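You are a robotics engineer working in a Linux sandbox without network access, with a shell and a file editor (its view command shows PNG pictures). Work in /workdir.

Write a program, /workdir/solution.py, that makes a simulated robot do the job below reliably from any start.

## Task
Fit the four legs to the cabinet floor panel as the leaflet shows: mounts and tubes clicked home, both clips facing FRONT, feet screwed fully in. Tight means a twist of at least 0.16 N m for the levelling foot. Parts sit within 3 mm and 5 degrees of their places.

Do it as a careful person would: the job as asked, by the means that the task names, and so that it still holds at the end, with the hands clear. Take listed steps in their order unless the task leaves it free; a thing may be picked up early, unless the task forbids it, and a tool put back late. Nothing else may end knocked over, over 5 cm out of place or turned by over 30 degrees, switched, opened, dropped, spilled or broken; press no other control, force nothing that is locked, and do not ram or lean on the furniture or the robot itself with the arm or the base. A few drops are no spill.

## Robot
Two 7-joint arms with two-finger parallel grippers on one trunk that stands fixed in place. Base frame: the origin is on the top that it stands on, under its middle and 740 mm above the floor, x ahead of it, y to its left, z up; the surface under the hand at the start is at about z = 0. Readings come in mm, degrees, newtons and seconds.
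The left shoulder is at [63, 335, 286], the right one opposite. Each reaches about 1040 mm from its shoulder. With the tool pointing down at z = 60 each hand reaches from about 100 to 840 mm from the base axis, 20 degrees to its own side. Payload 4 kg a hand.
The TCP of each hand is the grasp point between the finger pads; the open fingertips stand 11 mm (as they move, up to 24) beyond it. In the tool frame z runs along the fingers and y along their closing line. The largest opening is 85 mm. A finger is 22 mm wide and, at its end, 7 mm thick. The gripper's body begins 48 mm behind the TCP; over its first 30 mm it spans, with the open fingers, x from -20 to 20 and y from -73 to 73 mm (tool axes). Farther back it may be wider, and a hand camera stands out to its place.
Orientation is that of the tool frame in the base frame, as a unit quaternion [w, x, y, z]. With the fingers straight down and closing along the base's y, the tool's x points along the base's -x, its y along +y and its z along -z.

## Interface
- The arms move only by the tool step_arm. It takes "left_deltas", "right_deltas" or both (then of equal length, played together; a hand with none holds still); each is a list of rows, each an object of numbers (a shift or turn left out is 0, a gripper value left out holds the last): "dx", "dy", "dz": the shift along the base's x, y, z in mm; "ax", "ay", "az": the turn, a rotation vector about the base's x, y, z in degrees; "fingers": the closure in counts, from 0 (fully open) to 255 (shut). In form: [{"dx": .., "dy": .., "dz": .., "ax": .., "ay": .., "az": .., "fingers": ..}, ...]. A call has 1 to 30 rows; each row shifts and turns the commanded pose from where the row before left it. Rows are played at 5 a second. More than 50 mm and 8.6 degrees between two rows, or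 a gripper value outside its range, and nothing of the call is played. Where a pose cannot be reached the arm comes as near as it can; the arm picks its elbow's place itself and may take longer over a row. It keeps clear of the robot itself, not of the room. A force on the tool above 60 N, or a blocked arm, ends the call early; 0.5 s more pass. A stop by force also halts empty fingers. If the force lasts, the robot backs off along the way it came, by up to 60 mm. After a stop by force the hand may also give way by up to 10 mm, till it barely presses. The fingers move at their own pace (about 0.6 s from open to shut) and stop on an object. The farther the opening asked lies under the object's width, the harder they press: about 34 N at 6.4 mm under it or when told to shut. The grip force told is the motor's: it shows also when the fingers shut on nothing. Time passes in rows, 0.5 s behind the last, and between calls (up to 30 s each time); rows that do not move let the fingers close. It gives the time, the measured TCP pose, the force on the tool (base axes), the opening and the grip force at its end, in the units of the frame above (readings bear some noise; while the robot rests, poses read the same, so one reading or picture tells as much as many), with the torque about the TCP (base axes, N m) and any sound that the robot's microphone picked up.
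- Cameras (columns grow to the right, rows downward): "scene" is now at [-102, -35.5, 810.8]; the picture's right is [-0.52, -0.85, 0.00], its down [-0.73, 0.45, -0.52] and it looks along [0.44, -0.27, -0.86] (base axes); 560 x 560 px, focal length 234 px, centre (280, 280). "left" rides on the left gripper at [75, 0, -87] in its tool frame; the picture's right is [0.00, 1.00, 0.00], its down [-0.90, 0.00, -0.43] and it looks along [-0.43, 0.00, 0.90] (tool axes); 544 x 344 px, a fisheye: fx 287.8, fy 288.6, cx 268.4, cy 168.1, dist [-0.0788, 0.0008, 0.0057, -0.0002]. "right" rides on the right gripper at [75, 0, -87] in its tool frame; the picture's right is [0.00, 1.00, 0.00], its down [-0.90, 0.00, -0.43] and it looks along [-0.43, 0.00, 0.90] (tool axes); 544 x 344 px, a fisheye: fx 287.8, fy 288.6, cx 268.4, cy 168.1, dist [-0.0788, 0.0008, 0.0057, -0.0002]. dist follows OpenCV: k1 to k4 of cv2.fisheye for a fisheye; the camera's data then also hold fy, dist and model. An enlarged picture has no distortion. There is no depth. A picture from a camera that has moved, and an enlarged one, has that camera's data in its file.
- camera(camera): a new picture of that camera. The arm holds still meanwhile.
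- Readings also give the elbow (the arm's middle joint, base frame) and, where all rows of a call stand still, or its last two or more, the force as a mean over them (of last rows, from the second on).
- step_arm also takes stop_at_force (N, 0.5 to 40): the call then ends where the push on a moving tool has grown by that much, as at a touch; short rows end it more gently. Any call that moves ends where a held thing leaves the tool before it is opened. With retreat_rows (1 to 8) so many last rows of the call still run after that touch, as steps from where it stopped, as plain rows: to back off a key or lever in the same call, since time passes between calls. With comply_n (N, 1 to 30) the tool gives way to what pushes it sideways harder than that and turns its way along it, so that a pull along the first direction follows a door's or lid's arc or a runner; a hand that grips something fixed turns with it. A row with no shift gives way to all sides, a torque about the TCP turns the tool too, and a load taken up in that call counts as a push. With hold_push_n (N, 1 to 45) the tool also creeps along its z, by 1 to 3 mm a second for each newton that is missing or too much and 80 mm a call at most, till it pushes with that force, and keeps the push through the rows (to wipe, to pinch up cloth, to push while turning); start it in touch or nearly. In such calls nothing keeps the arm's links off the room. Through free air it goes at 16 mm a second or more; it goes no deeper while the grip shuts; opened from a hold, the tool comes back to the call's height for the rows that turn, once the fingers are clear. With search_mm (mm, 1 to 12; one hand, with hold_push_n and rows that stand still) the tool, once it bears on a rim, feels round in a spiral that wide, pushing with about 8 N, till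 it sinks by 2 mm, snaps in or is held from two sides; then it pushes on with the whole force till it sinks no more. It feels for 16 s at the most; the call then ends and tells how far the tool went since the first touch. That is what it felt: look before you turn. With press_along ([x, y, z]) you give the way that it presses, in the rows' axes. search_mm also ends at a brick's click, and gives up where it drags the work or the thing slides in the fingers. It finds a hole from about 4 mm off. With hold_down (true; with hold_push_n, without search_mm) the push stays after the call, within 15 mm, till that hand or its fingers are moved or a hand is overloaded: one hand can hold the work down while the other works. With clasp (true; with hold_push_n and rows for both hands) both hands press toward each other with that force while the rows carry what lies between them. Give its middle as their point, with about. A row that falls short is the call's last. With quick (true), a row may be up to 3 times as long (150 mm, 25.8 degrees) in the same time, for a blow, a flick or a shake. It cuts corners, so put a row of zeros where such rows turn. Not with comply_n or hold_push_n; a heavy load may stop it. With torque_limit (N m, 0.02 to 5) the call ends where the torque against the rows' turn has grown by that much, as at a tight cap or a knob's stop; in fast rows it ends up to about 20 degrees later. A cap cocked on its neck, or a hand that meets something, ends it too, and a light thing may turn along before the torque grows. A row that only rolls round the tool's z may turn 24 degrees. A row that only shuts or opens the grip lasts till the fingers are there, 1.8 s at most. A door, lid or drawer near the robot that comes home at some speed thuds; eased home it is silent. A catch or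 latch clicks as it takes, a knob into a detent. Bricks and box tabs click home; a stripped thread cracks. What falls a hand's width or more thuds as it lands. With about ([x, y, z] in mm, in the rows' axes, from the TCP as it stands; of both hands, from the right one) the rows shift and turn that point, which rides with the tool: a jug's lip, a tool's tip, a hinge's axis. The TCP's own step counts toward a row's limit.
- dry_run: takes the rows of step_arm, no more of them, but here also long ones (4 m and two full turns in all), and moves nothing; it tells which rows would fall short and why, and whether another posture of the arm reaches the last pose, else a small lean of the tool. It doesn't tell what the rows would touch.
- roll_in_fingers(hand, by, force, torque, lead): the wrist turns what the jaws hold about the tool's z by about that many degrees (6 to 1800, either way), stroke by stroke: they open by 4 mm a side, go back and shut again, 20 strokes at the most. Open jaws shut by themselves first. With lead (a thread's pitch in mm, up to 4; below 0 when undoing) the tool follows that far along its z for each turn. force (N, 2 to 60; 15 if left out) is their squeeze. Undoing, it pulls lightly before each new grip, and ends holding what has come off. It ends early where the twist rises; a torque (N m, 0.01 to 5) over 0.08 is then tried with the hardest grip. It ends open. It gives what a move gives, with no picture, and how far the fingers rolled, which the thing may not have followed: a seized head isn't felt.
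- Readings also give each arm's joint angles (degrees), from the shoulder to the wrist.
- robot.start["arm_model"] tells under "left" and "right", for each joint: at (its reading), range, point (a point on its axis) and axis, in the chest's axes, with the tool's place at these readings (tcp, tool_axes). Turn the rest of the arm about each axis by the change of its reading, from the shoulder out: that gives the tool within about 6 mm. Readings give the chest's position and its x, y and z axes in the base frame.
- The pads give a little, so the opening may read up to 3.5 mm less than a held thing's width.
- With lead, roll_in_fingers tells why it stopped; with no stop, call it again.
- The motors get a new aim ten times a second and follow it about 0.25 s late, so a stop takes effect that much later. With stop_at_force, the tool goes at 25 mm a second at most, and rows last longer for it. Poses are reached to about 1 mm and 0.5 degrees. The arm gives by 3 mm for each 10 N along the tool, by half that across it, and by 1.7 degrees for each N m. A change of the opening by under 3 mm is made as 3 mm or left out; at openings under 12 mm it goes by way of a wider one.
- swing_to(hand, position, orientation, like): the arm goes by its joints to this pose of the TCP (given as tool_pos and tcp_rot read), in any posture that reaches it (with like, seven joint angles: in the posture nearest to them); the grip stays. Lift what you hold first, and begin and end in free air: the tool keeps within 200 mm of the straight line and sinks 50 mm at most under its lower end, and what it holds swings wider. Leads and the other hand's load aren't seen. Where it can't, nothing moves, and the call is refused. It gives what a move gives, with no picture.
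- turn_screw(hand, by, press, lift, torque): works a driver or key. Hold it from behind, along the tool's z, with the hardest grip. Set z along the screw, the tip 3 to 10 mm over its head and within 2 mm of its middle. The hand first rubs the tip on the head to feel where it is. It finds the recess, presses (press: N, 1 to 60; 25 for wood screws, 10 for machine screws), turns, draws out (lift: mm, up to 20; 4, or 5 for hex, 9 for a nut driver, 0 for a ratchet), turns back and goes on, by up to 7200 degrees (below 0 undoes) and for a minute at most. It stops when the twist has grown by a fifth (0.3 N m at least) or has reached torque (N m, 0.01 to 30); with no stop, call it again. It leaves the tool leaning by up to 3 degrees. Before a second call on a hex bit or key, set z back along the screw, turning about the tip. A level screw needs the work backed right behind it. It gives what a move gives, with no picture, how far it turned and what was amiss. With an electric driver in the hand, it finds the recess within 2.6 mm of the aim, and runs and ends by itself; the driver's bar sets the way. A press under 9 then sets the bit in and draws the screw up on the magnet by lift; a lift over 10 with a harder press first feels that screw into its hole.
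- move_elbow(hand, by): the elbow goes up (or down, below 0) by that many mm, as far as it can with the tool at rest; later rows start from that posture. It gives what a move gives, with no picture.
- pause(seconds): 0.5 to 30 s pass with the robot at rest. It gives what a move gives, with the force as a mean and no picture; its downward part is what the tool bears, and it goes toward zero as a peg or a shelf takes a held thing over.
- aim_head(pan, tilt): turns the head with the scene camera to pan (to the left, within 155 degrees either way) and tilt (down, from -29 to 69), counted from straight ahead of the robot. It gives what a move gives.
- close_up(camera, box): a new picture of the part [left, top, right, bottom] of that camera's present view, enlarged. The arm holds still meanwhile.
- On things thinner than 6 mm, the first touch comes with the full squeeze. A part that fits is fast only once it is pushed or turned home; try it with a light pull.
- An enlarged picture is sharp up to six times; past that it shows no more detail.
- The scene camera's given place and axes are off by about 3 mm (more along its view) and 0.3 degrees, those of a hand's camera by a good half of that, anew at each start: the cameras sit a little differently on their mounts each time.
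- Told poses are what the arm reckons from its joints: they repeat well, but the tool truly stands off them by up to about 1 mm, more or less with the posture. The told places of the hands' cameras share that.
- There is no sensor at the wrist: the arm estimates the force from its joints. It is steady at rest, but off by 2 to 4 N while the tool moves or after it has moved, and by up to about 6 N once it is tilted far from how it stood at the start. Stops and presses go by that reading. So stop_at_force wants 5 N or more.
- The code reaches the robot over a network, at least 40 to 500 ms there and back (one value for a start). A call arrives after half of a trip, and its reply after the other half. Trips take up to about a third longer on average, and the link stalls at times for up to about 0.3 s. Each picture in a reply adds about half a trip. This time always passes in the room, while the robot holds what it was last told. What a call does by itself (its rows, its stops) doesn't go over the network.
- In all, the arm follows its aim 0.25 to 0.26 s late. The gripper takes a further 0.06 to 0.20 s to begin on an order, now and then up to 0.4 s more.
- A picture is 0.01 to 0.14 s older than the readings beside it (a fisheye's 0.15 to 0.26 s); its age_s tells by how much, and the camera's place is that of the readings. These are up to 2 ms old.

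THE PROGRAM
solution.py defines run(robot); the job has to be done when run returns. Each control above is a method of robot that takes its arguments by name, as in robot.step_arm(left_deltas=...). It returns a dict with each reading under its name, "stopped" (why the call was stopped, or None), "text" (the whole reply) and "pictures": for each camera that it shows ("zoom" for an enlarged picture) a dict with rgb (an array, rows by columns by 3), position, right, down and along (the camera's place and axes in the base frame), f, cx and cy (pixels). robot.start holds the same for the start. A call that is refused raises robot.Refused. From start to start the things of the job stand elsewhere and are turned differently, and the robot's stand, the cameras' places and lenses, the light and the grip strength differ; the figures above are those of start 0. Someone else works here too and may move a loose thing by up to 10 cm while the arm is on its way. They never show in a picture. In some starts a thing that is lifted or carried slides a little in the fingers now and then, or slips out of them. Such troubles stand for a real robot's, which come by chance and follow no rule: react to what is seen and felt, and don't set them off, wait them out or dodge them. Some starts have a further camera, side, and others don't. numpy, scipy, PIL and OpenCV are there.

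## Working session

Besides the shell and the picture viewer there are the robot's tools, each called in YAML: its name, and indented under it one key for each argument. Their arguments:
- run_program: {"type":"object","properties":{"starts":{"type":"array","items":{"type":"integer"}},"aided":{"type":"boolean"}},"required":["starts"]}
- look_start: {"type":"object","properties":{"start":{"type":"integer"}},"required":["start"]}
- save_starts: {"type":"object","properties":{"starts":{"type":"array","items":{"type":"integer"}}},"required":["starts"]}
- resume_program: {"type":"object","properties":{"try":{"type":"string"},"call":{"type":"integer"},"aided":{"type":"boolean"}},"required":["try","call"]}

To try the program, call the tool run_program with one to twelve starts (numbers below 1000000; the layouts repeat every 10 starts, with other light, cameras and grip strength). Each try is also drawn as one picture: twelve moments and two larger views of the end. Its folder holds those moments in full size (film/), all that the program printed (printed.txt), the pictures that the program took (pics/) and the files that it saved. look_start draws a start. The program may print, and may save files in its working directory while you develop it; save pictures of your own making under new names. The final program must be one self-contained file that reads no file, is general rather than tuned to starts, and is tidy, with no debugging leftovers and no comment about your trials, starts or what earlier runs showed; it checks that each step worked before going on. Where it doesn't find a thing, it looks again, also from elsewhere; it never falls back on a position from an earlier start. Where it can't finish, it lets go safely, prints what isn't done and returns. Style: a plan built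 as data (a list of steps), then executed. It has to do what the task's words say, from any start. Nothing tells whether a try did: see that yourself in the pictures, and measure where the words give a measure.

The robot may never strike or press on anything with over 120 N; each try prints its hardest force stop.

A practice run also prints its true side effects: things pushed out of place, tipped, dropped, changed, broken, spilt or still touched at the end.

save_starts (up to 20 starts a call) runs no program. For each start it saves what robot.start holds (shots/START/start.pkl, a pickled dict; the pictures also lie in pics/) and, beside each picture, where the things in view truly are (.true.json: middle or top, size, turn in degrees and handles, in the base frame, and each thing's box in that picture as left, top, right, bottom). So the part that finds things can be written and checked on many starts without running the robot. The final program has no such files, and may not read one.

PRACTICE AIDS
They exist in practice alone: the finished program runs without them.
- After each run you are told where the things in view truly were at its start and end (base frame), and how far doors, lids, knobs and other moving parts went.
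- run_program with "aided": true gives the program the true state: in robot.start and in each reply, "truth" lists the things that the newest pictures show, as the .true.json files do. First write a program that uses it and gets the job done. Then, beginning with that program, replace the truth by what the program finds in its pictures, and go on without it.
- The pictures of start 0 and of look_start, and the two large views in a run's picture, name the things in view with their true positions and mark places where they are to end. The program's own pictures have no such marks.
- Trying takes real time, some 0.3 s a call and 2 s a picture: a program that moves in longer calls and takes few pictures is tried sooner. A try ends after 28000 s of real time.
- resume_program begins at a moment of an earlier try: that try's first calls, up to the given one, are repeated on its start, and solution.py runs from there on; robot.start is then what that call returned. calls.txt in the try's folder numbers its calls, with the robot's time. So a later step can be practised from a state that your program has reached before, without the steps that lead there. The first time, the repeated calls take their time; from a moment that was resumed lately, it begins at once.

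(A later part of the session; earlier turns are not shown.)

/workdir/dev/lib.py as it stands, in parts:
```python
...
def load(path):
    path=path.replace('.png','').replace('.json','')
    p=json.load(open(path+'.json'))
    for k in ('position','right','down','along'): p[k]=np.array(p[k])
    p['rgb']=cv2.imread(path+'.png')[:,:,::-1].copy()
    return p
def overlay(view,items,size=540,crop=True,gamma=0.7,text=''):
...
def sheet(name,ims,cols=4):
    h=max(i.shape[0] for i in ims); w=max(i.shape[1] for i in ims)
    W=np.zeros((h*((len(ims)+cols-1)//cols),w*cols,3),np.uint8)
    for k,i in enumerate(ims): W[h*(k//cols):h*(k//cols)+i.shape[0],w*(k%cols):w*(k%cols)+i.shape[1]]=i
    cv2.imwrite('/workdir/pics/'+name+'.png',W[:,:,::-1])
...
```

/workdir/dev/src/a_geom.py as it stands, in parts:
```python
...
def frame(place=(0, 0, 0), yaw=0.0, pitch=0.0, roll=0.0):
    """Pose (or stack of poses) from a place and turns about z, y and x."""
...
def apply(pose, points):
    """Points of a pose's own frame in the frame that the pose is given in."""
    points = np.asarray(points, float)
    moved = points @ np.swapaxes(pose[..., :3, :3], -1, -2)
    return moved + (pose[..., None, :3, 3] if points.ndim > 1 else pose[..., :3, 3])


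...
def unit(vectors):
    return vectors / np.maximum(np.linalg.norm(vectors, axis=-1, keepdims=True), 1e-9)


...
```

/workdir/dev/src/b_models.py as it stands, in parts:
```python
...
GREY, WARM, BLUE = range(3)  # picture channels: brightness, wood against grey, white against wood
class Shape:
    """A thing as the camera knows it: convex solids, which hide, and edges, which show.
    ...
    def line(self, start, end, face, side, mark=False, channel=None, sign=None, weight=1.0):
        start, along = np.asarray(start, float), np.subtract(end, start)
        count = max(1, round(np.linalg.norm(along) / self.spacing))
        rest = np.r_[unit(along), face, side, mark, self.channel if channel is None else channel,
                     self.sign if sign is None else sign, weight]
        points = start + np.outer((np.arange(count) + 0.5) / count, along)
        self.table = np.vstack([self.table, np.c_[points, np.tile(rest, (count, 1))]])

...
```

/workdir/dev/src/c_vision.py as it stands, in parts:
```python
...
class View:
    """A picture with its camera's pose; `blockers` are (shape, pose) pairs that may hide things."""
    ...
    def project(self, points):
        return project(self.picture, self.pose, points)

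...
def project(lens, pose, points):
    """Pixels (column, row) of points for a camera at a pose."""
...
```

```bash
cd /workdir; ls shots | head -30; python3 - <<'E'
import json,glob
for s in range(10):
    T=json.load(open(f'/workdir/runs/013_start{s}/truth.json'))
    for f in glob.glob(f'/workdir/shots/{s}/pics/*.true.json'):
        x=json.load(open(f)); T+= x if isinstance(x,list) else x.get('things',[])
    P=[t for t in T if 'panel' in t['name']][0]['centre']
    out={}
    for t in T:
        c=t.get('centre')
        if c is None: continue
        k={'leg mount':'M','leg tube':'T','levelling foot':'F','toe kick clip':'C','drilled block':'blk','drilled board':'brd'}.get(t['name'])
        if k: out.setdefault(k,set()).add((int(c[0]),int(c[1]))+((int(t['yaw']),) if k in('C','blk','brd') else ())+(('b',) if k=='F' and c[2]>25 else ()))
    print(s,P[:2],' '.join(k+str(sorted(v)).replace(' ','').replace("'",'') for k,v in sorted(out.items()) if k in 'FCblkbrd'))
E
python3 -c "
import json
for t in json.load(open('/workdir/runs/013_start0/truth.json')):
    if t['name'] in ('leaflet','drilled block','drilled board','beaded slat','cabinet floor panel'): print(t)
"
```

```text
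0
1
2
3
4
5
6
7
8
9
0 [320.0, -330.0] C[(449,-89,-73),(540,-42,-130)] F[(20,-577),(108,-489),(277,-649,b),(570,-625)] blk[(318,-609,-91)] brd[(231,-36,-65)]
1 [370.0, -180.0] C[(443,50,-88),(567,95,-99)] F[(124,-470),(327,-484,b),(407,-476,b),(568,-456)] blk[(363,-440,-85)] brd[(268,101,-58)]
2 [370.0, -80.0] C[(474,140,-79),(538,238,-77)] F[(209,-379,b),(289,-387,b),(368,-396,b),(589,-360)] blk[(333,-352,-96)]
3 [320.0, -230.0] C[(368,25,-92),(479,79,-83)] F[(99,-525),(118,-430),(425,-565),(571,-541)] blk[(320,-486,-88)] brd[(195,49,-76)]
4 [270.0, -380.0] C[(382,-143,-96),(482,-86,-99)] F[(-1,-607),(18,-439),(91,-638),(404,-702,b)] blk[(287,-655,-93)] brd[(228,-93,-86)]
5 [320.0, -130.0] C[(383,143,-86),(456,72,-113)] F[(74,-455),(138,-186),(373,-480),(575,-415)] blk[(333,-397,-91)] brd[(171,128,-89)]
6 [370.0, -180.0] C[(469,60,-80),(498,155,-118)] F[(77,-453),(338,-476,b),(418,-473,b),(548,-471)] blk[(377,-435,-88)] brd[(290,122,-71)]
7 [320.0, -330.0] C[(452,-99,-72),(459,-4,-116)] F[(58,-569),(79,-463),(119,-655),(556,-594)] blk[(327,-589,-93)] brd[(286,-47,-88)]
8 [370.0, -180.0] C[(433,50,-98),(592,126,-73)] F[(168,-418),(330,-482,b),(410,-482,b),(580,-506)] blk[(370,-442,-90)] brd[(252,111,-86)]
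9 [270.0, -480.0] C[(398,-269,-96),(464,-186,-77)] F[(-3,-640),(31,-772),(71,-468),(495,-775)] blk[(270,-742,-90)]
{'name': 'drilled block', 'centre': [318.0, -609.0, 15.0], 'size': [128.0, 300.0, 30.0], 'yaw': -91.0, 'tilt': 0, 'foot_top_z': [0.0, 30.0]}
{'name': 'leaflet', 'centre': [604.0, 553.0, 133.0], 'size': [420.0, 193.0, 265.0], 'yaw': -90.0, 'tilt': 0, 'foot_top_z': [0.0, 265.0]}
{'name': 'beaded slat', 'centre': [265.0, 236.0, 15.0], 'size': [209.0, 40.0, 6.0], 'yaw': -91.0, 'tilt': 0, 'foot_top_z': [12.0, 18.0]}
{'name': 'leaflet', 'centre': [598.0, -336.0, 133.0], 'size': [420.0, 193.0, 265.0], 'yaw': -89.0, 'tilt': 0, 'foot_top_z': [0.0, 265.0]}
{'name': 'cabinet floor panel', 'centre': [320.0, -330.0, 10.0], 'size': [300.0, 270.0, 19.0], 'yaw': -90.0, 'tilt': 0, 'foot_top_z': [0.0, 19.0]}
{'name': 'drilled board', 'centre': [231.0, -36.0, 10.0], 'size': [136.0, 216.0, 19.0], 'yaw': -65.0, 'tilt': 0, 'foot_top_z': [0.0, 19.0]}
{'name': 'beaded slat', 'centre': [195.0, 238.0, 15.0], 'size': [209.0, 40.0, 6.0], 'yaw': -89.0, 'tilt': 0, 'foot_top_z': [12.0, 18.0]}
```

```bash
cd /workdir; python3 dev/mont.py /workdir/pics/m1.png 3 runs/013_start0/pics/007_zoom.png runs/013_start2/pics/00[6]_zoom.png runs/013_start9/pics/007_zoom.png; cat dev/mont.py; cat dev/t5.py
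```

```text
import sys
from PIL import Image, ImageDraw
out=sys.argv[1]; cols=int(sys.argv[2]); fs=sys.argv[3:]
ims=[Image.open(f).convert('RGB') for f in fs]
w=max(i.width for i in ims); h=max(i.height for i in ims)
W=Image.new('RGB',(w*cols,h*((len(ims)+cols-1)//cols)))
for k,i in enumerate(ims):
    ImageDraw.Draw(i).text((3,3),fs[k].split('/')[-1],fill=(255,0,0))
    W.paste(i,(w*(k%cols),h*(k//cols)))
W.save(out)
exec(open('/workdir/dev/lib.py').read())
K={'mount':(mount_shape(),[(frame((0,0,19)),np.arange(0,180,7.5))]),'tube':(tube_shape(False),[(frame((0,0,10)),[0])]),
'foot':(foot_shape(),[(frame((0,0,0)),[0]),(frame((0,0,8)),[0])]),'clip':(clip_shape(),[(frame(),np.arange(0,360,12))])}
cells=np.array([[x,y,0] for x in np.arange(-80,700,CELL) for y in np.arange(-900,420,CELL)],float)
def hand_pose(p,lens_mount): return camera_pose(p)@inverse(lens_mount)
import pickle
for s in map(int,sys.argv[1:]):
    d=f'/workdir/runs/013_start{s}/'
    truth=json.load(open(d+'truth.json'))
    mounting=inverse(frame()@np.eye(4))
    st=pickle.load(open(f'/workdir/shots/{s}/start.pkl','rb'))
    w,x,y,z=st['right_tcp_rot']; T=frame(st['right_tool_pos']); T[:3,:3]=Rotation.from_quat([x,y,z,w]).as_matrix()
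    mounting=inverse(T)@camera_pose(st['pictures']['right'])
    fs=sorted(glob.glob(d+'pics/*_right.png'))[1:]; zs=sorted(glob.glob(d+'pics/*_zoom.png'))[:3]
    for f in zs+fs:
        p=load(f); v=View(p,None,[(finger_shape(85),camera_pose(p)@inverse(mounting))] if 'right' in f else [])
        out=f'{s} {f[-13:-4]}'; t=time.time()
        for k,(S,rests) in K.items():
            got=[]
            for sc,pose in scan(v,S,rests,cells):
                if any(apart(pose,g)<25 for g in got): continue
                got.append(pose)
                q,fs_,n=fit(v,S,pose,[3,3,.01,.01,.01,8 if k in('mount','clip') else .01])
                dist=min([np.hypot(*(np.array(t_['centre'][:2])-q[:2,3])) for t_ in truth if k in t_['name']]+[999])
                out+=f' {k[0] if dist<16 else k[0].upper()+"!"}{sc*100:.0f}/{fs_*100:.0f}'
        print(out,'t%.1f'%(time.time()-t))
```

View /workdir/pics/m1.png

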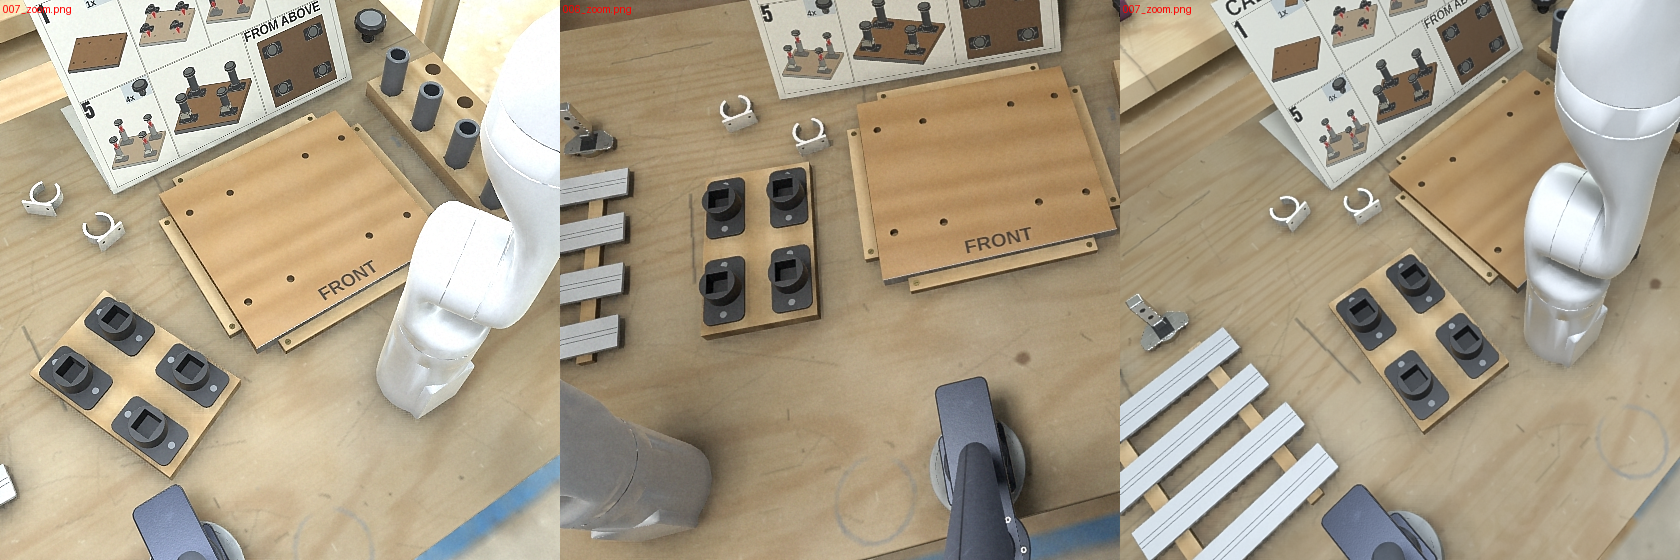

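```bash
cd /workdir; ls runs; for r in 011 012; do d=$(ls -d runs/${r}_*|head -1); echo "== $d"; sed -n '/^def run/,$p' $d/solution.py | head -70; tail -n 32 $d/printed.txt | cut -c1-170; done
```

```text
002_start1
003_start2
004_start2
005_start2
006_start2
007_start2
008_start2
009_start2
010_start2
011_start2
012_start2
013_start0
013_start1
013_start2
013_start3
013_start4
013_start5
013_start6
013_start7
013_start8
013_start9
== runs/011_start2
def run(robot):
    s=R(robot); h='left'
    P=[295,15]
    s.upd(robot.swing_to(hand='right',position=[300,-170,70],orientation=list(np.roll(ori(90,-65).as_quat(),1))))
    def side(): look(s,'right',[295,15,22],40); s.cam('scene')
    def heard(w): return w in s.last['text']
    side()
    for f in (6,9,12,15,18,21):
        s.step(h,[{}]*5,hold_push_n=f); brief(s,h,'hold',P)
        if heard('snap'): break
    side()
    s.step(h,[{}]*4,hold_push_n=2); brief(s,h,'hold',P)
    for k in range(8):
        s.step(h,[{'dz':1.5},{},{},{}]); brief(s,h,'pull',P)
        if heard('pop'): break
    side()
    for f in (6,9,12,15,18,21):
        s.step(h,[{}]*5,hold_push_n=f); brief(s,h,'hold',P)
        if heard('snap'): break
    s.step(h,[{}]*4,hold_push_n=2); brief(s,h,'hold',P)
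    for k in range(8):
        s.step(h,[{'ax':1},{},{},{}]); brief(s,h,'tilt',P)
        if heard('pop'): break
    side()
    s.step(h,[{'ax':-1}]*(k+1)+[{}]*3); brief(s,h,'back',P)
    side()
    for f in (6,9,12,15,18,21):
        s.step(h,[{}]*5,hold_push_n=f); brief(s,h,'hold',P)
        if heard('snap'): break
    side()
hold [295.3  14.3  49.4] [90.   0.2  0. ] F [-1.7, 3.7, 20.5] T [0.09, 0.09, 0.22] w 41.5 ['stops so far: 1, the hardest at 64 N'] ount(295,15,29|9-49)90/0 anel(370,-80,1
hold [294.8  14.6  49.7] [89.8  0.2 -0. ] F [-0.8, 0.9, 0.8] T [-0.15, 0.01, 0.25] w 41.5 ['stops so far: 1, the hardest at 64 N'] ount(295,15,29|9-49)90/0 anel(370,-80,1
pull [294.6  14.6  51.5] [89.8  0.2 -0. ] F [0.3, 1.6, 0.8] T [-0.22, 0.19, 0.2] w 41.5 ['stops so far: 1, the hardest at 64 N'] ount(295,15,31|11-51)90/0 anel(370,-80,10
pull [294.8  14.7  52.8] [89.8  0.2 -0. ] F [0.5, 0.4, 1.4] T [-0.05, 0.19, 0.16] w 41.5 ['stops so far: 1, the hardest at 64 N'] ount(295,15,33|12-53)90/0 anel(370,-80,1
pull [294.8  14.6  54. ] [89.8  0.2 -0. ] F [-0.3, 0.8, 0.9] T [-0.17, 0.07, 0.14] w 41.5 ['stops so far: 1, the hardest at 64 N'] ount(295,15,34|14-54)90/0 anel(370,-80,
pull [294.9  14.6  55.5] [89.8  0.2 -0. ] F [-0.3, 0.9, 0.6] T [-0.15, 0.11, 0.13] w 41.5 ['stops so far: 1, the hardest at 64 N'] ount(295,15,36|15-56)90/0 anel(370,-80,
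pull [294.7  14.8  57. ] [89.8  0.2 -0. ] F [-0.4, 0.8, -0.1] T [-0.12, 0.13, 0.14] w 41.5 ['stops so far: 1, the hardest at 64 N'] ount(295,15,37|17-57)90/0 anel(370,-80
pull [294.8  14.8  58.9] [89.8  0.   0. ] F [0.2, 1.5, 0.2] T [-0.22, 0.17, 0.15] w 41.5 ['stops so far: 1, the hardest at 64 N'] ount(295,15,39|19-59)90/0 anel(370,-80,1
pull [294.7  14.9  59.8] [89.8  0.   0. ] F [-0.1, 2.8, 1.2] T [-0.38, 0.18, 0.16] w 41.5 ['stops so far: 1, the hardest at 64 N'] ount(295,15,40|19-60)90/0 anel(370,-80,
pull [294.6  14.9  61.6] [89.8  0.   0. ] F [-0.4, 1.9, 1.3] T [-0.21, 0.09, 0.15] w 41.5 ['stops so far: 1, the hardest at 64 N'] ount(295,15,41|21-62)90/0 anel(370,-80,
hold [294.6  14.7  56.1] [90.   0.1 -0.1] F [0.3, -0.1, 1.0] T [-0.04, 0.1, 0.17] w 41.5 ['stops so far: 1, the hardest at 64 N'] ount(295,15,36|16-56)90/0 anel(370,-80,1
hold [294.8  14.8  49.6] [89.8  0.2 -0. ] F [-1.0, 1.7, 6.2] T [-0.16, 0.11, 0.16] w 41.5 ['stops so far: 1, the hardest at 64 N'] ount(295,15,29|9-49)90/0 anel(370,-80,1
hold [295.   14.6  49.5] [89.8  0.2 -0. ] F [-1.7, 2.5, 10.9] T [-0.13, 0.12, 0.16] w 41.5 ['stops so far: 1, the hardest at 64 N'] ount(295,15,29|9-49)90/0 anel(370,-80,
hold [295.2  14.3  49.5] [89.8  0.2 -0. ] F [-2.1, 3.4, 13.4] T [-0.12, 0.13, 0.15] w 41.5 ['stops so far: 1, the hardest at 64 N'] ount(295,15,29|9-49)90/0 anel(370,-80,
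hold [295.2  14.3  49.4] [89.8  0.2 -0. ] F [-1.2, 4.1, 17.3] T [-0.11, 0.16, 0.16] w 41.5 ['stops so far: 1, the hardest at 64 N'] ount(295,15,29|9-49)90/0 anel(370,-80,
hold [295.3  14.3  49.4] [89.8  0.2 -0. ] F [-1.9, 3.0, 19.7] T [-0.09, 0.2, 0.17] w 41.5 ['stops so far: 1, the hardest at 64 N'] ount(295,15,29|9-49)90/0 anel(370,-80,1
hold [294.8  14.9  49.7] [89.8  0.2 -0. ] F [-0.5, 0.7, 1.3] T [-0.14, 0.1, 0.14] w 41.5 ['stops so far: 1, the hardest at 64 N'] ount(295,15,29|9-49)90/0 anel(370,-80,10
tilt [294.8  14.3  50.1] [89.8 -0.7 -0.2] F [-0.6, 0.5, 1.9] T [-0.29, 0.2, 0.12] w 41.5 ['stops so far: 1, the hardest at 64 N'] ount(295,15,30|9-51)90/1 anel(370,-80,10
tilt [294.9  14.2  50.2] [89.8 -1.5  0. ] F [-0.4, -1.9, 0.8] T [-0.24, 0.13, 0.19] w 41.5 ['stops so far: 1, the hardest at 64 N'] ount(295,15,30|9-51)90/2 anel(370,-80,
tilt [295.2  13.7  51. ] [89.9 -2.6  0.2] F [-0.6, -0.9, 2.8] T [-0.45, 0.1, 0.15] w 41.5 ['stops so far: 1, the hardest at 64 N'] ount(295,15,31|9-53)90/3 anel(370,-79,1
tilt [295.1  13.2  51.3] [89.8 -3.3 -0.1] F [-0.6, -2.2, 5.5] T [-0.51, 0.0, 0.18] w 41.5 ['stops so far: 1, the hardest at 64 N'] ount(295,15,31|9-54)90/3 anel(370,-79,1
tilt [295.1  12.7  51.4] [89.8 -4.1 -0.1] F [-0.4, -2.7, 6.1] T [-0.42, 0.01, 0.18] w 41.5 ['stops so far: 1, the hardest at 64 N'] ount(295,15,31|9-54)90/4 anel(370,-79,
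tilt [295.2  12.3  51.7] [89.7 -4.9  0. ] F [-0.9, -3.4, 5.8] T [-0.43, 0.09, 0.19] w 41.5 ['stops so far: 1, the hardest at 64 N'] ount(295,15,31|8-55)89/4 anel(370,-79,
tilt [295.2  12.2  51.8] [89.6 -6.2  0. ] F [0.5, -3.2, 6.0] T [-0.57, 0.2, 0.14] w 41.5 ['stops so far: 1, the hardest at 64 N'] ount(295,15,32|8-55)89/5 anel(370,-79,10
tilt [295.   11.9  51.8] [90.  -6.9 -0.1] F [0.5, -3.9, 5.3] T [-0.47, 0.24, 0.13] w 41.5 ['stops so far: 1, the hardest at 64 N'] ount(295,15,32|8-55)90/5 anel(370,-79,1
back [295.   15.8  50.5] [90.  -0.3  0.2] F [-0.3, 2.6, 5.1] T [0.09, 0.0, 0.04] w 41.5 ['stops so far: 1, the hardest at 64 N'] ount(295,16,30|9-52)90/2 anel(370,-79,10|
hold [295.   15.8  50.4] [90.  -0.4  0.2] F [-0.3, 2.7, 6.0] T [0.09, 0.01, 0.04] w 41.5 ['stops so far: 1, the hardest at 64 N'] ount(295,16,30|9-52)90/2 anel(370,-79,10
hold [295.   15.7  49.4] [90.  -0.5  0.2] F [-1.1, 2.6, 7.5] T [0.24, -0.08, 0.04] w 41.5 ['stops so far: 1, the hardest at 64 N'] ount(295,16,29|8-51)90/2 anel(370,-79,1
hold [295.1  15.6  49.2] [90.  -0.6  0.1] F [-1.8, 3.5, 11.8] T [0.27, -0.1, 0.06] w 41.5 ['stops so far: 1, the hardest at 64 N'] ount(295,16,29|8-50)90/2 anel(370,-79,1
hold [295.2  15.5  49.1] [90.  -0.6  0.1] F [-2.2, 4.2, 14.4] T [0.26, -0.09, 0.07] w 41.5 ['stops so far: 1, the hardest at 64 N'] ount(295,16,29|8-50)90/1 anel(370,-79,
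hold [295.3  15.2  48.9] [90.  -0.4  0.2] F [-2.5, 4.6, 17.0] T [0.27, -0.05, 0.06] w 41.5 ['stops so far: 1, the hardest at 64 N'] ount(295,16,29|8-50)90/1 anel(370,-79,
hold [295.4  15.2  48.9] [90.  -0.2  0.1] F [-1.6, 5.2, 20.7] T [0.24, -0.06, 0.04] w 41.5 ['stops so far: 1, the hardest at 64 N'] ount(295,16,29|9-49)90/1 anel(370,-79,
== runs/012_start2
def run(robot):
    s=R(robot); h='left'
    P=[295,15]
    s.cam('scene')
    def heard(w): return w in s.last['text']
    def press():
        for f in (18,22,25,28,31,35,40,45):
            s.step(h,[{}]*5,hold_push_n=f); brief(s,h,'hold',P)
            if heard('snap'): break
        s.step(h,[{}]*4,hold_push_n=2); brief(s,h,'hold',P)
    press()
    for k in range(5):
        s.step(h,[{'dz':2},{},{},{}]); brief(s,h,'pull',P)
        if heard('pop'): break
    s.step(h,[{}]*8,hold_push_n=8)
    press()
    for k in range(6):
        s.step(h,[{'ax':1},{},{},{}]); brief(s,h,'tiltx',P)
        if heard('pop'): break
    s.step(h,[{'ax':-1}]*(k+1)+[{}]*3); brief(s,h,'back',P)
    press()
    for k in range(6):
        s.step(h,[{'ay':1},{},{},{}]); brief(s,h,'tilty',P)
        if heard('pop'): break
    s.step(h,[{'ay':-1}]*(k+1)+[{}]*3); brief(s,h,'back',P)
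    press()
    for k in range(6):
        s.step(h,[{'az':-1},{},{},{}]); brief(s,h,'twist',P)
        if heard('pop'): break
tiltx [295.1  14.   46.9] [89.9 -2.8  0. ] F [1.1, -1.7, 1.0] T [-0.67, 0.13, 0.22] w 41.5 [] ount(295,16,28|8-48)90/0 anel(370,-79,10|0-19)-90/0
tiltx [295.1  13.6  47. ] [89.9 -4.   0.1] F [1.3, -0.8, 1.6] T [-0.76, 0.12, 0.26] w 41.5 [] ount(295,16,28|8-48)90/0 anel(370,-79,10|0-19)-90/0
tiltx [295.4  13.3  47.2] [89.9 -4.8  0.1] F [0.7, -1.1, 1.1] T [-0.88, -0.04, 0.21] w 41.5 [] ount(295,16,28|8-48)90/0 anel(370,-79,10|0-19)-90/0
back [295.1  15.1  47.4] [89.8 -0.2  0. ] F [0.1, -1.3, 5.5] T [0.2, -0.06, 0.17] w 41.5 [] ount(295,16,28|8-48)90/0 anel(370,-79,10|0-19)-90/0
hold [295.2  15.2  47.4] [89.8 -0.2  0. ] F [-1.6, 1.4, 17.5] T [0.17, 0.03, 0.2] w 41.5 [] ount(295,16,28|8-48)90/0 anel(370,-79,10|0-19)-90/0
hold [295.2  15.2  47.4] [89.8  0.   0. ] F [-2.4, 2.4, 21.8] T [0.16, 0.05, 0.18] w 41.5 [] ount(295,16,28|8-48)90/0 anel(370,-79,10|0-19)-90/0
hold [295.2  15.2  47.4] [89.8  0.   0. ] F [-2.7, 3.0, 24.3] T [0.15, 0.05, 0.17] w 41.5 [] ount(295,16,28|8-48)90/0 anel(370,-79,10|0-19)-90/0
hold [295.2  15.3  47.4] [89.8  0.2 -0. ] F [-3.0, 3.6, 26.6] T [0.12, 0.08, 0.18] w 41.5 [] ount(295,16,28|8-48)90/0 anel(370,-79,10|0-19)-90/0
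hold [295.3  15.3  47.3] [89.8  0.2 -0. ] F [-3.2, 4.3, 29.0] T [0.09, 0.11, 0.17] w 41.5 [] ount(295,16,28|8-48)90/0 anel(370,-79,10|0-19)-90/0
hold [295.3  15.2  46.9] [89.8  0.3 -0. ] F [-3.3, 5.9, 33.3] T [0.0, 0.19, 0.15] w 41.5 [] ount(295,16,28|8-48)90/0 anel(370,-79,10|0-19)-90/0
hold [295.3  15.2  46.7] [89.8  0.3 -0. ] F [-4.2, 7.0, 39.8] T [0.06, 0.22, 0.16] w 41.5 [] ount(295,16,28|8-48)90/0 anel(370,-79,10|0-19)-90/0
hold [295.4  15.1  46.6] [89.8  0.3 -0. ] F [-3.4, 7.5, 44.2] T [0.13, 0.25, 0.13] w 41.5 [] ount(295,16,28|8-48)90/0 anel(370,-79,10|0-19)-90/0
hold [295.1  15.3  46.7] [89.8  0.3 -0. ] F [2.3, -1.0, 0.8] T [-0.17, -0.03, 0.16] w 41.5 [] ount(295,16,28|8-48)90/0 anel(370,-79,10|0-19)-90/0
tilty [295.   15.2  46.8] [89.9  0.2  0.3] F [0.5, 0.1, -3.4] T [-0.05, -0.35, 0.34] w 41.5 [] ount(295,16,28|8-48)90/0 anel(370,-79,10|0-19)-90/0
tilty [295.2  15.3  46.8] [89.8  0.2  0.5] F [0.9, -0.3, -0.6] T [0.19, -0.87, 0.26] w 41.5 [] ount(295,16,28|8-48)90/0 anel(370,-79,10|0-19)-90/0
tilty [295.3  15.2  47.3] [89.8  0.3  1.1] F [-0.3, -0.2, -0.4] T [0.21, -1.18, 0.2] w 41.5 [] ount(295,16,28|8-49)90/0 anel(370,-79,10|0-19)-90/0
tilty [295.8  15.2  48. ] [89.8  0.4  3.5] F [0.2, 0.3, 1.1] T [0.27, -1.27, 0.19] w 42.4 [] ount(295,16,28|8-49)90/0 anel(370,-79,10|0-19)-90/0
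tilty [296.   15.2  48.1] [89.8  0.3  4.8] F [-0.6, 1.0, 3.2] T [0.05, -1.26, 0.2] w 42.8 [] ount(295,16,28|8-48)90/0 anel(370,-79,10|0-19)-90/0
tilty [296.2  15.2  48.4] [89.7  0.3  5.8] F [-0.8, 1.4, 3.7] T [-0.07, -1.21, 0.16] w 43.2 [] ount(295,16,28|8-48)90/0 anel(370,-79,10|0-19)-90/0
back [295.4  15.2  47.5] [89.8  0.5  2.4] F [3.3, -0.3, 1.5] T [0.05, 0.4, 0.24] w 42.0 [] ount(295,16,28|8-48)90/0 anel(370,-79,10|0-19)-90/0
hold [295.3  15.1  47.4] [89.8  0.5  2.1] F [0.1, 3.3, 17.6] T [0.17, 0.35, 0.25] w 42.0 [] ount(295,16,28|8-48)90/0 anel(370,-79,10|0-19)-90/0
hold [295.3  15.1  47.3] [89.8  0.5  1.9] F [-0.7, 4.6, 22.6] T [0.18, 0.32, 0.28] w 42.0 [] ount(295,16,28|8-48)90/0 anel(370,-79,10|0-19)-90/0
hold [295.3  15.1  47.3] [89.8  0.5  1.9] F [-1.2, 5.1, 24.5] T [0.19, 0.27, 0.29] w 42.0 [] ount(295,16,28|8-48)90/0 anel(370,-79,10|0-19)-90/0
hold [295.3  15.   47.3] [89.8  0.5  1.8] F [-1.5, 5.6, 27.0] T [0.21, 0.23, 0.28] w 42.0 [] ount(295,16,28|8-48)90/0 anel(370,-79,10|0-19)-90/0
hold [295.3  15.   47.2] [89.8  0.5  1.8] F [-2.4, 6.7, 31.5] T [0.22, 0.2, 0.31] w 42.0 [] ount(295,16,28|8-48)90/0 anel(370,-79,10|0-19)-90/0
hold [295.4  14.9  47.2] [89.8  0.5  1.6] F [-2.7, 7.1, 33.7] T [0.24, 0.16, 0.33] w 42.0 [] ount(295,16,28|8-48)90/0 anel(370,-79,10|0-19)-90/0
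hold [295.4  14.8  46.9] [89.8  0.5  1.5] F [-3.4, 8.0, 38.1] T [0.24, 0.13, 0.31] w 42.0 [] ount(295,16,28|8-48)90/0 anel(370,-79,10|0-19)-90/0
hold [295.5  15.   46.7] [89.8  0.5  1.3] F [-4.7, 9.4, 44.8] T [0.28, 0.04, 0.32] w 41.5 [] ount(295,16,28|8-48)90/0 anel(370,-79,10|0-19)-90/0
hold [295.4  14.9  46.8] [89.8  0.6  1.4] F [-1.3, 0.6, 2.8] T [0.14, -0.95, 0.34] w 41.5 [] ount(295,16,28|8-48)90/0 anel(370,-79,10|0-19)-90/0
twist [295.5  15.3  46.9] [89.2  0.2  1. ] F [3.5, -0.5, 3.4] T [0.16, 0.24, 0.74] w 41.5 [] ount(295,16,28|8-48)89/0 anel(370,-79,10|0-19)-90/0
twist [295.5  15.3  46.9] [88.9  0.1  0.9] F [0.6, -0.8, 3.7] T [0.27, 0.09, 1.01] w 41.5 [] ount(295,16,28|8-48)89/0 anel(370,-79,10|0-19)-90/0
twist [295.3  15.4  46.9] [87.2  0.4  0.6] F [-0.6, 1.2, 0.9] T [-0.04, 0.18, 0.99] w 41.5 ['heard: pop'] ount(295,16,28|8-48)89/0 anel(370,-79,10|0-19)-90/0
```

```bash
cd /workdir; for r in 008 009; do d=$(ls -d runs/${r}_*|head -1); echo "== $d"; sed -n '/^def run/,$p' $d/solution.py | head -60; tail -n 14 $d/printed.txt | cut -c1-150; done; cat runs/013_start0/printed.txt | tail -12 | cut -c1-700
```

```text
== runs/008_start2
def run(robot):
    s=R(robot)
    P=[295,15]
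    import time
    for k in range(2):
        t=time.time()
        rep=s.upd(robot.roll_in_fingers(hand='right',by=1500,force=15,torque=0.3,lead=4)); s.say('right','roll',rep); print(extra(rep),time.time()-t)
        look(s,'left',[295,15,130],40); tr(s,P)
    s.move('right',[295,15,200],fingers=255)
    s.move('right',[295,15,170])
    do(s,'right',[{'dz':-2}]*20,stop_at_force=6); tr(s,P)
    do(s,'right',[{}]*5,hold_push_n=25); tr(s,P)
    s.move('right',[295,15,200],fingers=0)
    look(s,'left',[295,15,130],40)
    look(s,'left',[295,15,40],40); tr(s,P)
    truth [(' clip', [291.0, 16.0, 64.0], -93.0, 0, [50.0, 78.0]), ('mount', [295.0, 15.0, 30.0], 91.0, 0, [10.0, 50.0]), (' tube', [295.0, 15.0, 75.0
roll right [294.6  14.9 148. ] [14.6 -0.3  0.2] F [-0.2, 1.4, -0.9] T [-0.44, -0.08, 0.01] w 75.1 0.0 J [101.4, 43.5, 74.4, 107.8, -46.5, 66.3, -175.2
['fingers rolled: 790.0', 'strokes: 5'] 42.2480833530426
    truth [(' clip', [290.0, 16.0, 63.0], -96.0, 0, [49.0, 77.0]), ('mount', [295.0, 15.0, 29.0], 89.0, 0, [9.0, 49.0]), (' tube', [295.0, 15.0, 74.0]
move right [294.8  14.9 199.4] [14.6 -0.4  0.1] F [-0.3, 0.6, -1.5] T [-0.25, -0.04, -0.1] w 0.0 20.5 J [105.2, 43.5, 84.4, 103.4, -45.0, 76.1, -175.2
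move right [295.8  15.3 169.6] [14.6 -0.5 -0.1] F [-0.5, 0.8, 0.1] T [-0.28, -0.05, -0.09] w 0.0 20.4 J [104.4, 48.3, 85.0, 106.0, -50.2, 75.3, -170.8
do right [295.7  15.2 166.2] [14.6 -0.5  0.1] F [1.1, 1.5, 1.0] T [-0.41, 0.17, -0.04] w 0.0 18.2 J [104.3, 48.4, 84.6, 106.4, -50.6, 74.8, -170.7] st
    ["stopped in row 5 (right hand): the force on the tool changed by as much as was asked; the commanded pose now lies on the row's line, as far alon
    truth [(' clip', [290.0, 16.0, 63.0], -96.0, 0, [49.0, 77.0]), ('mount', [295.0, 15.0, 29.0], 89.0, 0, [9.0, 49.0]), (' tube', [295.0, 15.0, 74.0]
do right [296.   15.8 164.6] [14.6 -0.3  0.3] F [-3.0, -1.3, 25.1] T [-0.6, 0.28, 0.03] w 0.0 17.8 J [103.9, 48.4, 84.2, 106.4, -50.8, 74.8, -170.4] s
    []
    truth [(' clip', [290.0, 16.0, 62.0], -96.0, 0, [48.0, 76.0]), ('mount', [295.0, 15.0, 28.0], 89.0, 0, [8.0, 48.0]), (' tube', [295.0, 16.0, 73.0]
move right [294.5  14.1 188.9] [14.5 -0.3  0.2] F [0.5, 0.5, -2.2] T [-0.18, 0.03, -0.06] w 85.2 0.1 J [105.4, 49.0, 89.6, 104.6, -50.3, 79.9, -170.0]
    truth [(' clip', [290.0, 16.0, 62.0], -96.0, 0, [48.0, 76.0]), ('mount', [295.0, 15.0, 28.0], 89.0, 0, [8.0, 48.0]), (' tube', [295.0, 15.0, 73.0]
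== runs/009_start2
def run(robot):
    s=R(robot); h='right'
    P=[295,15]
    s.move(h,[295,15.3,190],ori(180),fingers=30)
    s.move(h,[295,15.3,146],ori(180),mm=20)
    s.step(h,[{'fingers':255}]); brief(s,h,'grip',P)
    for k in range(7):
        s.step(h,[{'dz':0.6},{},{},{}]); brief(s,h,'pull',P)
    for k in range(9):
        s.step(h,[{'dz':-0.7},{},{},{}]); brief(s,h,'push',P)
        if s.last['right_ft_force'][2]>30: break
    s.step(h,[{}]*4,hold_push_n=30); brief(s,h,'hold',P)
    s.step(h,[{}]*4,hold_push_n=2); brief(s,h,'hold',P)
    for k in range(7):
        s.step(h,[{'dz':0.6},{},{},{}]); brief(s,h,'pull',P)
    s.step(h,[{}]*4,hold_push_n=20); brief(s,h,'hold',P)
    s.step(h,[{}]*4,hold_push_n=5); brief(s,h,'hold',P)
    for k in range(25):
        s.step(h,[{'az':-2},{},{},{}]); brief(s,h,'turn',P)
turn [295.9  15.5 145.8] 157.6 F [-0.4, 0.2, 6.0] T [-0.38, 0.17, 0.92] w 51.6 [] clip[290, 15, 63]-96/1 ount[295, 14, 29]89/1 tube[295, 15, 75]-4/1 f
turn [296.1  15.2 145.7] 155.9 F [0.0, 1.2, 4.3] T [-0.41, 0.11, 0.93] w 51.6 [] clip[290, 16, 63]-96/1 ount[294, 14, 29]89/1 tube[294, 15, 75]-5/1 fo
turn [295.8  14.9 145.6] 153.6 F [-0.7, 0.3, 4.1] T [-0.19, -0.06, 0.98] w 51.6 [] clip[290, 15, 63]-96/1 ount[295, 14, 29]89/1 tube[295, 15, 75]-5/1 
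turn [295.9  14.7 145.4] 151.6 F [-0.4, 0.8, 3.2] T [-0.25, -0.1, 0.87] w 52.0 [] clip[290, 16, 63]-96/1 ount[294, 15, 29]89/1 tube[294, 15, 75]-5/1 f
turn [295.5  15.  145.3] 149.7 F [-1.0, 1.5, 3.1] T [-0.26, -0.13, 0.85] w 52.0 [] clip[290, 16, 63]-96/1 ount[295, 15, 29]89/1 tube[295, 15, 75]-5/1 
turn [295.8  14.7 145.2] 147.6 F [-1.0, 0.7, 4.4] T [-0.29, -0.12, 0.83] w 51.6 [] clip[290, 16, 63]-96/1 ount[295, 15, 29]89/1 tube[295, 15, 75]-4/1 
turn [296.1  14.6 144.9] 145.3 F [-1.2, 0.9, 3.7] T [-0.29, -0.16, 0.8] w 51.6 [] clip[290, 16, 63]-96/1 ount[295, 15, 29]89/1 tube[295, 15, 75]-4/1 f
turn [295.8  15.1 144.9] 143.3 F [-0.6, -0.7, 3.9] T [-0.23, -0.11, 0.83] w 51.1 [] clip[290, 16, 63]-96/1 ount[295, 15, 29]89/1 tube[295, 16, 75]-5/1
turn [295.7  14.9 144.8] 141.4 F [0.7, -1.0, 4.9] T [-0.12, -0.01, 0.87] w 51.1 [] clip[290, 16, 63]-96/1 ount[295, 15, 29]89/1 tube[294, 16, 75]-5/1 
turn [295.9  14.9 144.7] 139.8 F [0.6, -0.5, 2.5] T [-0.08, 0.01, 0.92] w 51.6 [] clip[290, 16, 63]-96/1 ount[295, 15, 29]89/1 tube[295, 16, 75]-5/1 f
turn [296.   14.7 144.6] 137.8 F [0.1, -0.5, 2.9] T [-0.07, -0.13, 0.93] w 51.6 [] clip[290, 16, 63]-96/1 ount[295, 15, 29]89/1 tube[295, 16, 75]-5/1 
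turn [295.8  15.  144.6] 135.8 F [-0.4, 0.4, 2.2] T [-0.16, -0.02, 0.98] w 51.6 [] clip[290, 16, 64]-97/1 ount[295, 15, 30]89/1 tube[295, 16, 75]-5/1 
turn [295.8  14.8 144.5] 133.6 F [0.1, 0.3, 2.3] T [-0.3, 0.11, 0.87] w 51.6 [] clip[290, 16, 64]-97/1 ount[295, 15, 30]89/1 tube[295, 16, 75]-5/1 foo
turn [295.4  15.2 144.4] 131.6 F [0.7, 1.2, 3.2] T [-0.45, 0.11, 0.85] w 51.6 [] clip[290, 16, 64]-97/1 ount[295, 15, 30]89/1 tube[295, 16, 75]-5/1 fo
left [ 45. 300. 330.   0.  -0.   0.] off 0.6 None [-8.0, -2.5, 36.1, 104.3, 1.4, 77.6, -1.0] [44.9, 334.1, 706.1] 7.6 3
right [-90. 300. 330.   0.  -0.   0.] off 0.6 None [-58.7, -2.1, 30.6, 104.2, 1.2, 77.7, -1.0] [47.9, -323.0, 706.0] 11.1 5
right [-85. 340. 310.  90. -25.   0.] off 0.9 None [-60.5, 6.4, 27.8, 105.3, -29.3, 72.9, 103.0] [79.1, -376.4, 704.0] 16.1 9
right [-20. 340. 310.  90. -25.   0.] off 0.9 None [-23.1, 6.5, -3.5, 104.8, -26.0, 70.5, 98.7] [101.2, -353.2, 704.0] 20.4 13
right [ 45. 340. 310.  90. -25.   0.] off 0.6 None [14.6, 8.8, -34.5, 103.9, -21.7, 68.9, 94.0] [120.1, -320.9, 702.1] 24.7 17
120 0.7549834435270584 None [-20.7, 19.2, -6.4, 116.3, 3.1, 44.4, 117.1] [186.9, -384.0, 683.0] 29.3 21
40 0.4999999999999886 None [-6.0, 26.5, 12.7, 120.8, -10.1, 33.9, 50.6] [248.0, -354.9, 662.0] 33.0 23
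-40 0.4947617069553439 None [13.1, 21.0, 37.2, 117.8, -17.6, 46.2, -21.1] [212.0, -302.1, 676.9] 36.8 25
-120 0.4999999999999886 None [22.0, 34.5, 53.2, 121.8, -40.9, 44.0, -77.5] [288.0, -245.9, 629.9] 40.2 27
3.58 times; it has an f, cx and cy of its own
```

```bash
cd /workdir/dev; cat > t6.py <<'E'
exec(open('/workdir/dev/lib.py').read())
def ortho(v,pose,half,step):
    l=np.arange(-half,half+step/2,step); X,Y=np.meshgrid(l,l)
    at=v.project(apply(pose,np.c_[-Y.ravel(),-X.ravel(),0*X.ravel()])).astype(np.float32).reshape(len(l),len(l),2)
    return cv2.remap(v.picture['rgb'],at,None,cv2.INTER_LINEAR)
v=View(load('/workdir/runs/013_start2/pics/006_zoom.png'))
a=ortho(v,frame((375,-80,19)),200,0.75)
for k in range(-200,201,50):
    p=int((k+200)/0.75); cv2.line(a,(p,0),(p,8),(255,0,0)); cv2.line(a,(0,p),(8,p),(255,0,0))
def leaf(h,run):
    S=Shape(0,10,BLUE,-1,6)
    c=np.array([[0,-210,0],[run,-210,h],[run,210,h],[0,210,0.]]); n=unit(np.array([-h,0,run]))
    for p,q in zip(c,np.roll(c,-1,0)): S.line(p,q,n,unit(np.cross(q-p,n)),mark=True)
    return S
ims=[a]
for s,c,yaw in((2,(642,-33),None),(0,(598,-336),None)):
    v=View(load(f'/workdir/runs/013_start{s}/pics/005_scene.png'))
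    T=[t for t in json.load(open(f'/workdir/runs/013_start{s}/truth.json')) if t['name']=='leaflet' and abs(t['centre'][1]-c[1])<5][0]
    pose=frame((c[0],c[1],0),T['yaw']+90)@frame((-96.5,0,0))
    ims.append(overlay(v,[(leaf(265,134),pose)],534,text=str(T['yaw'])))
sheet('m1',ims,3)
E
python3 t6.py
```

```text
(no output)
```

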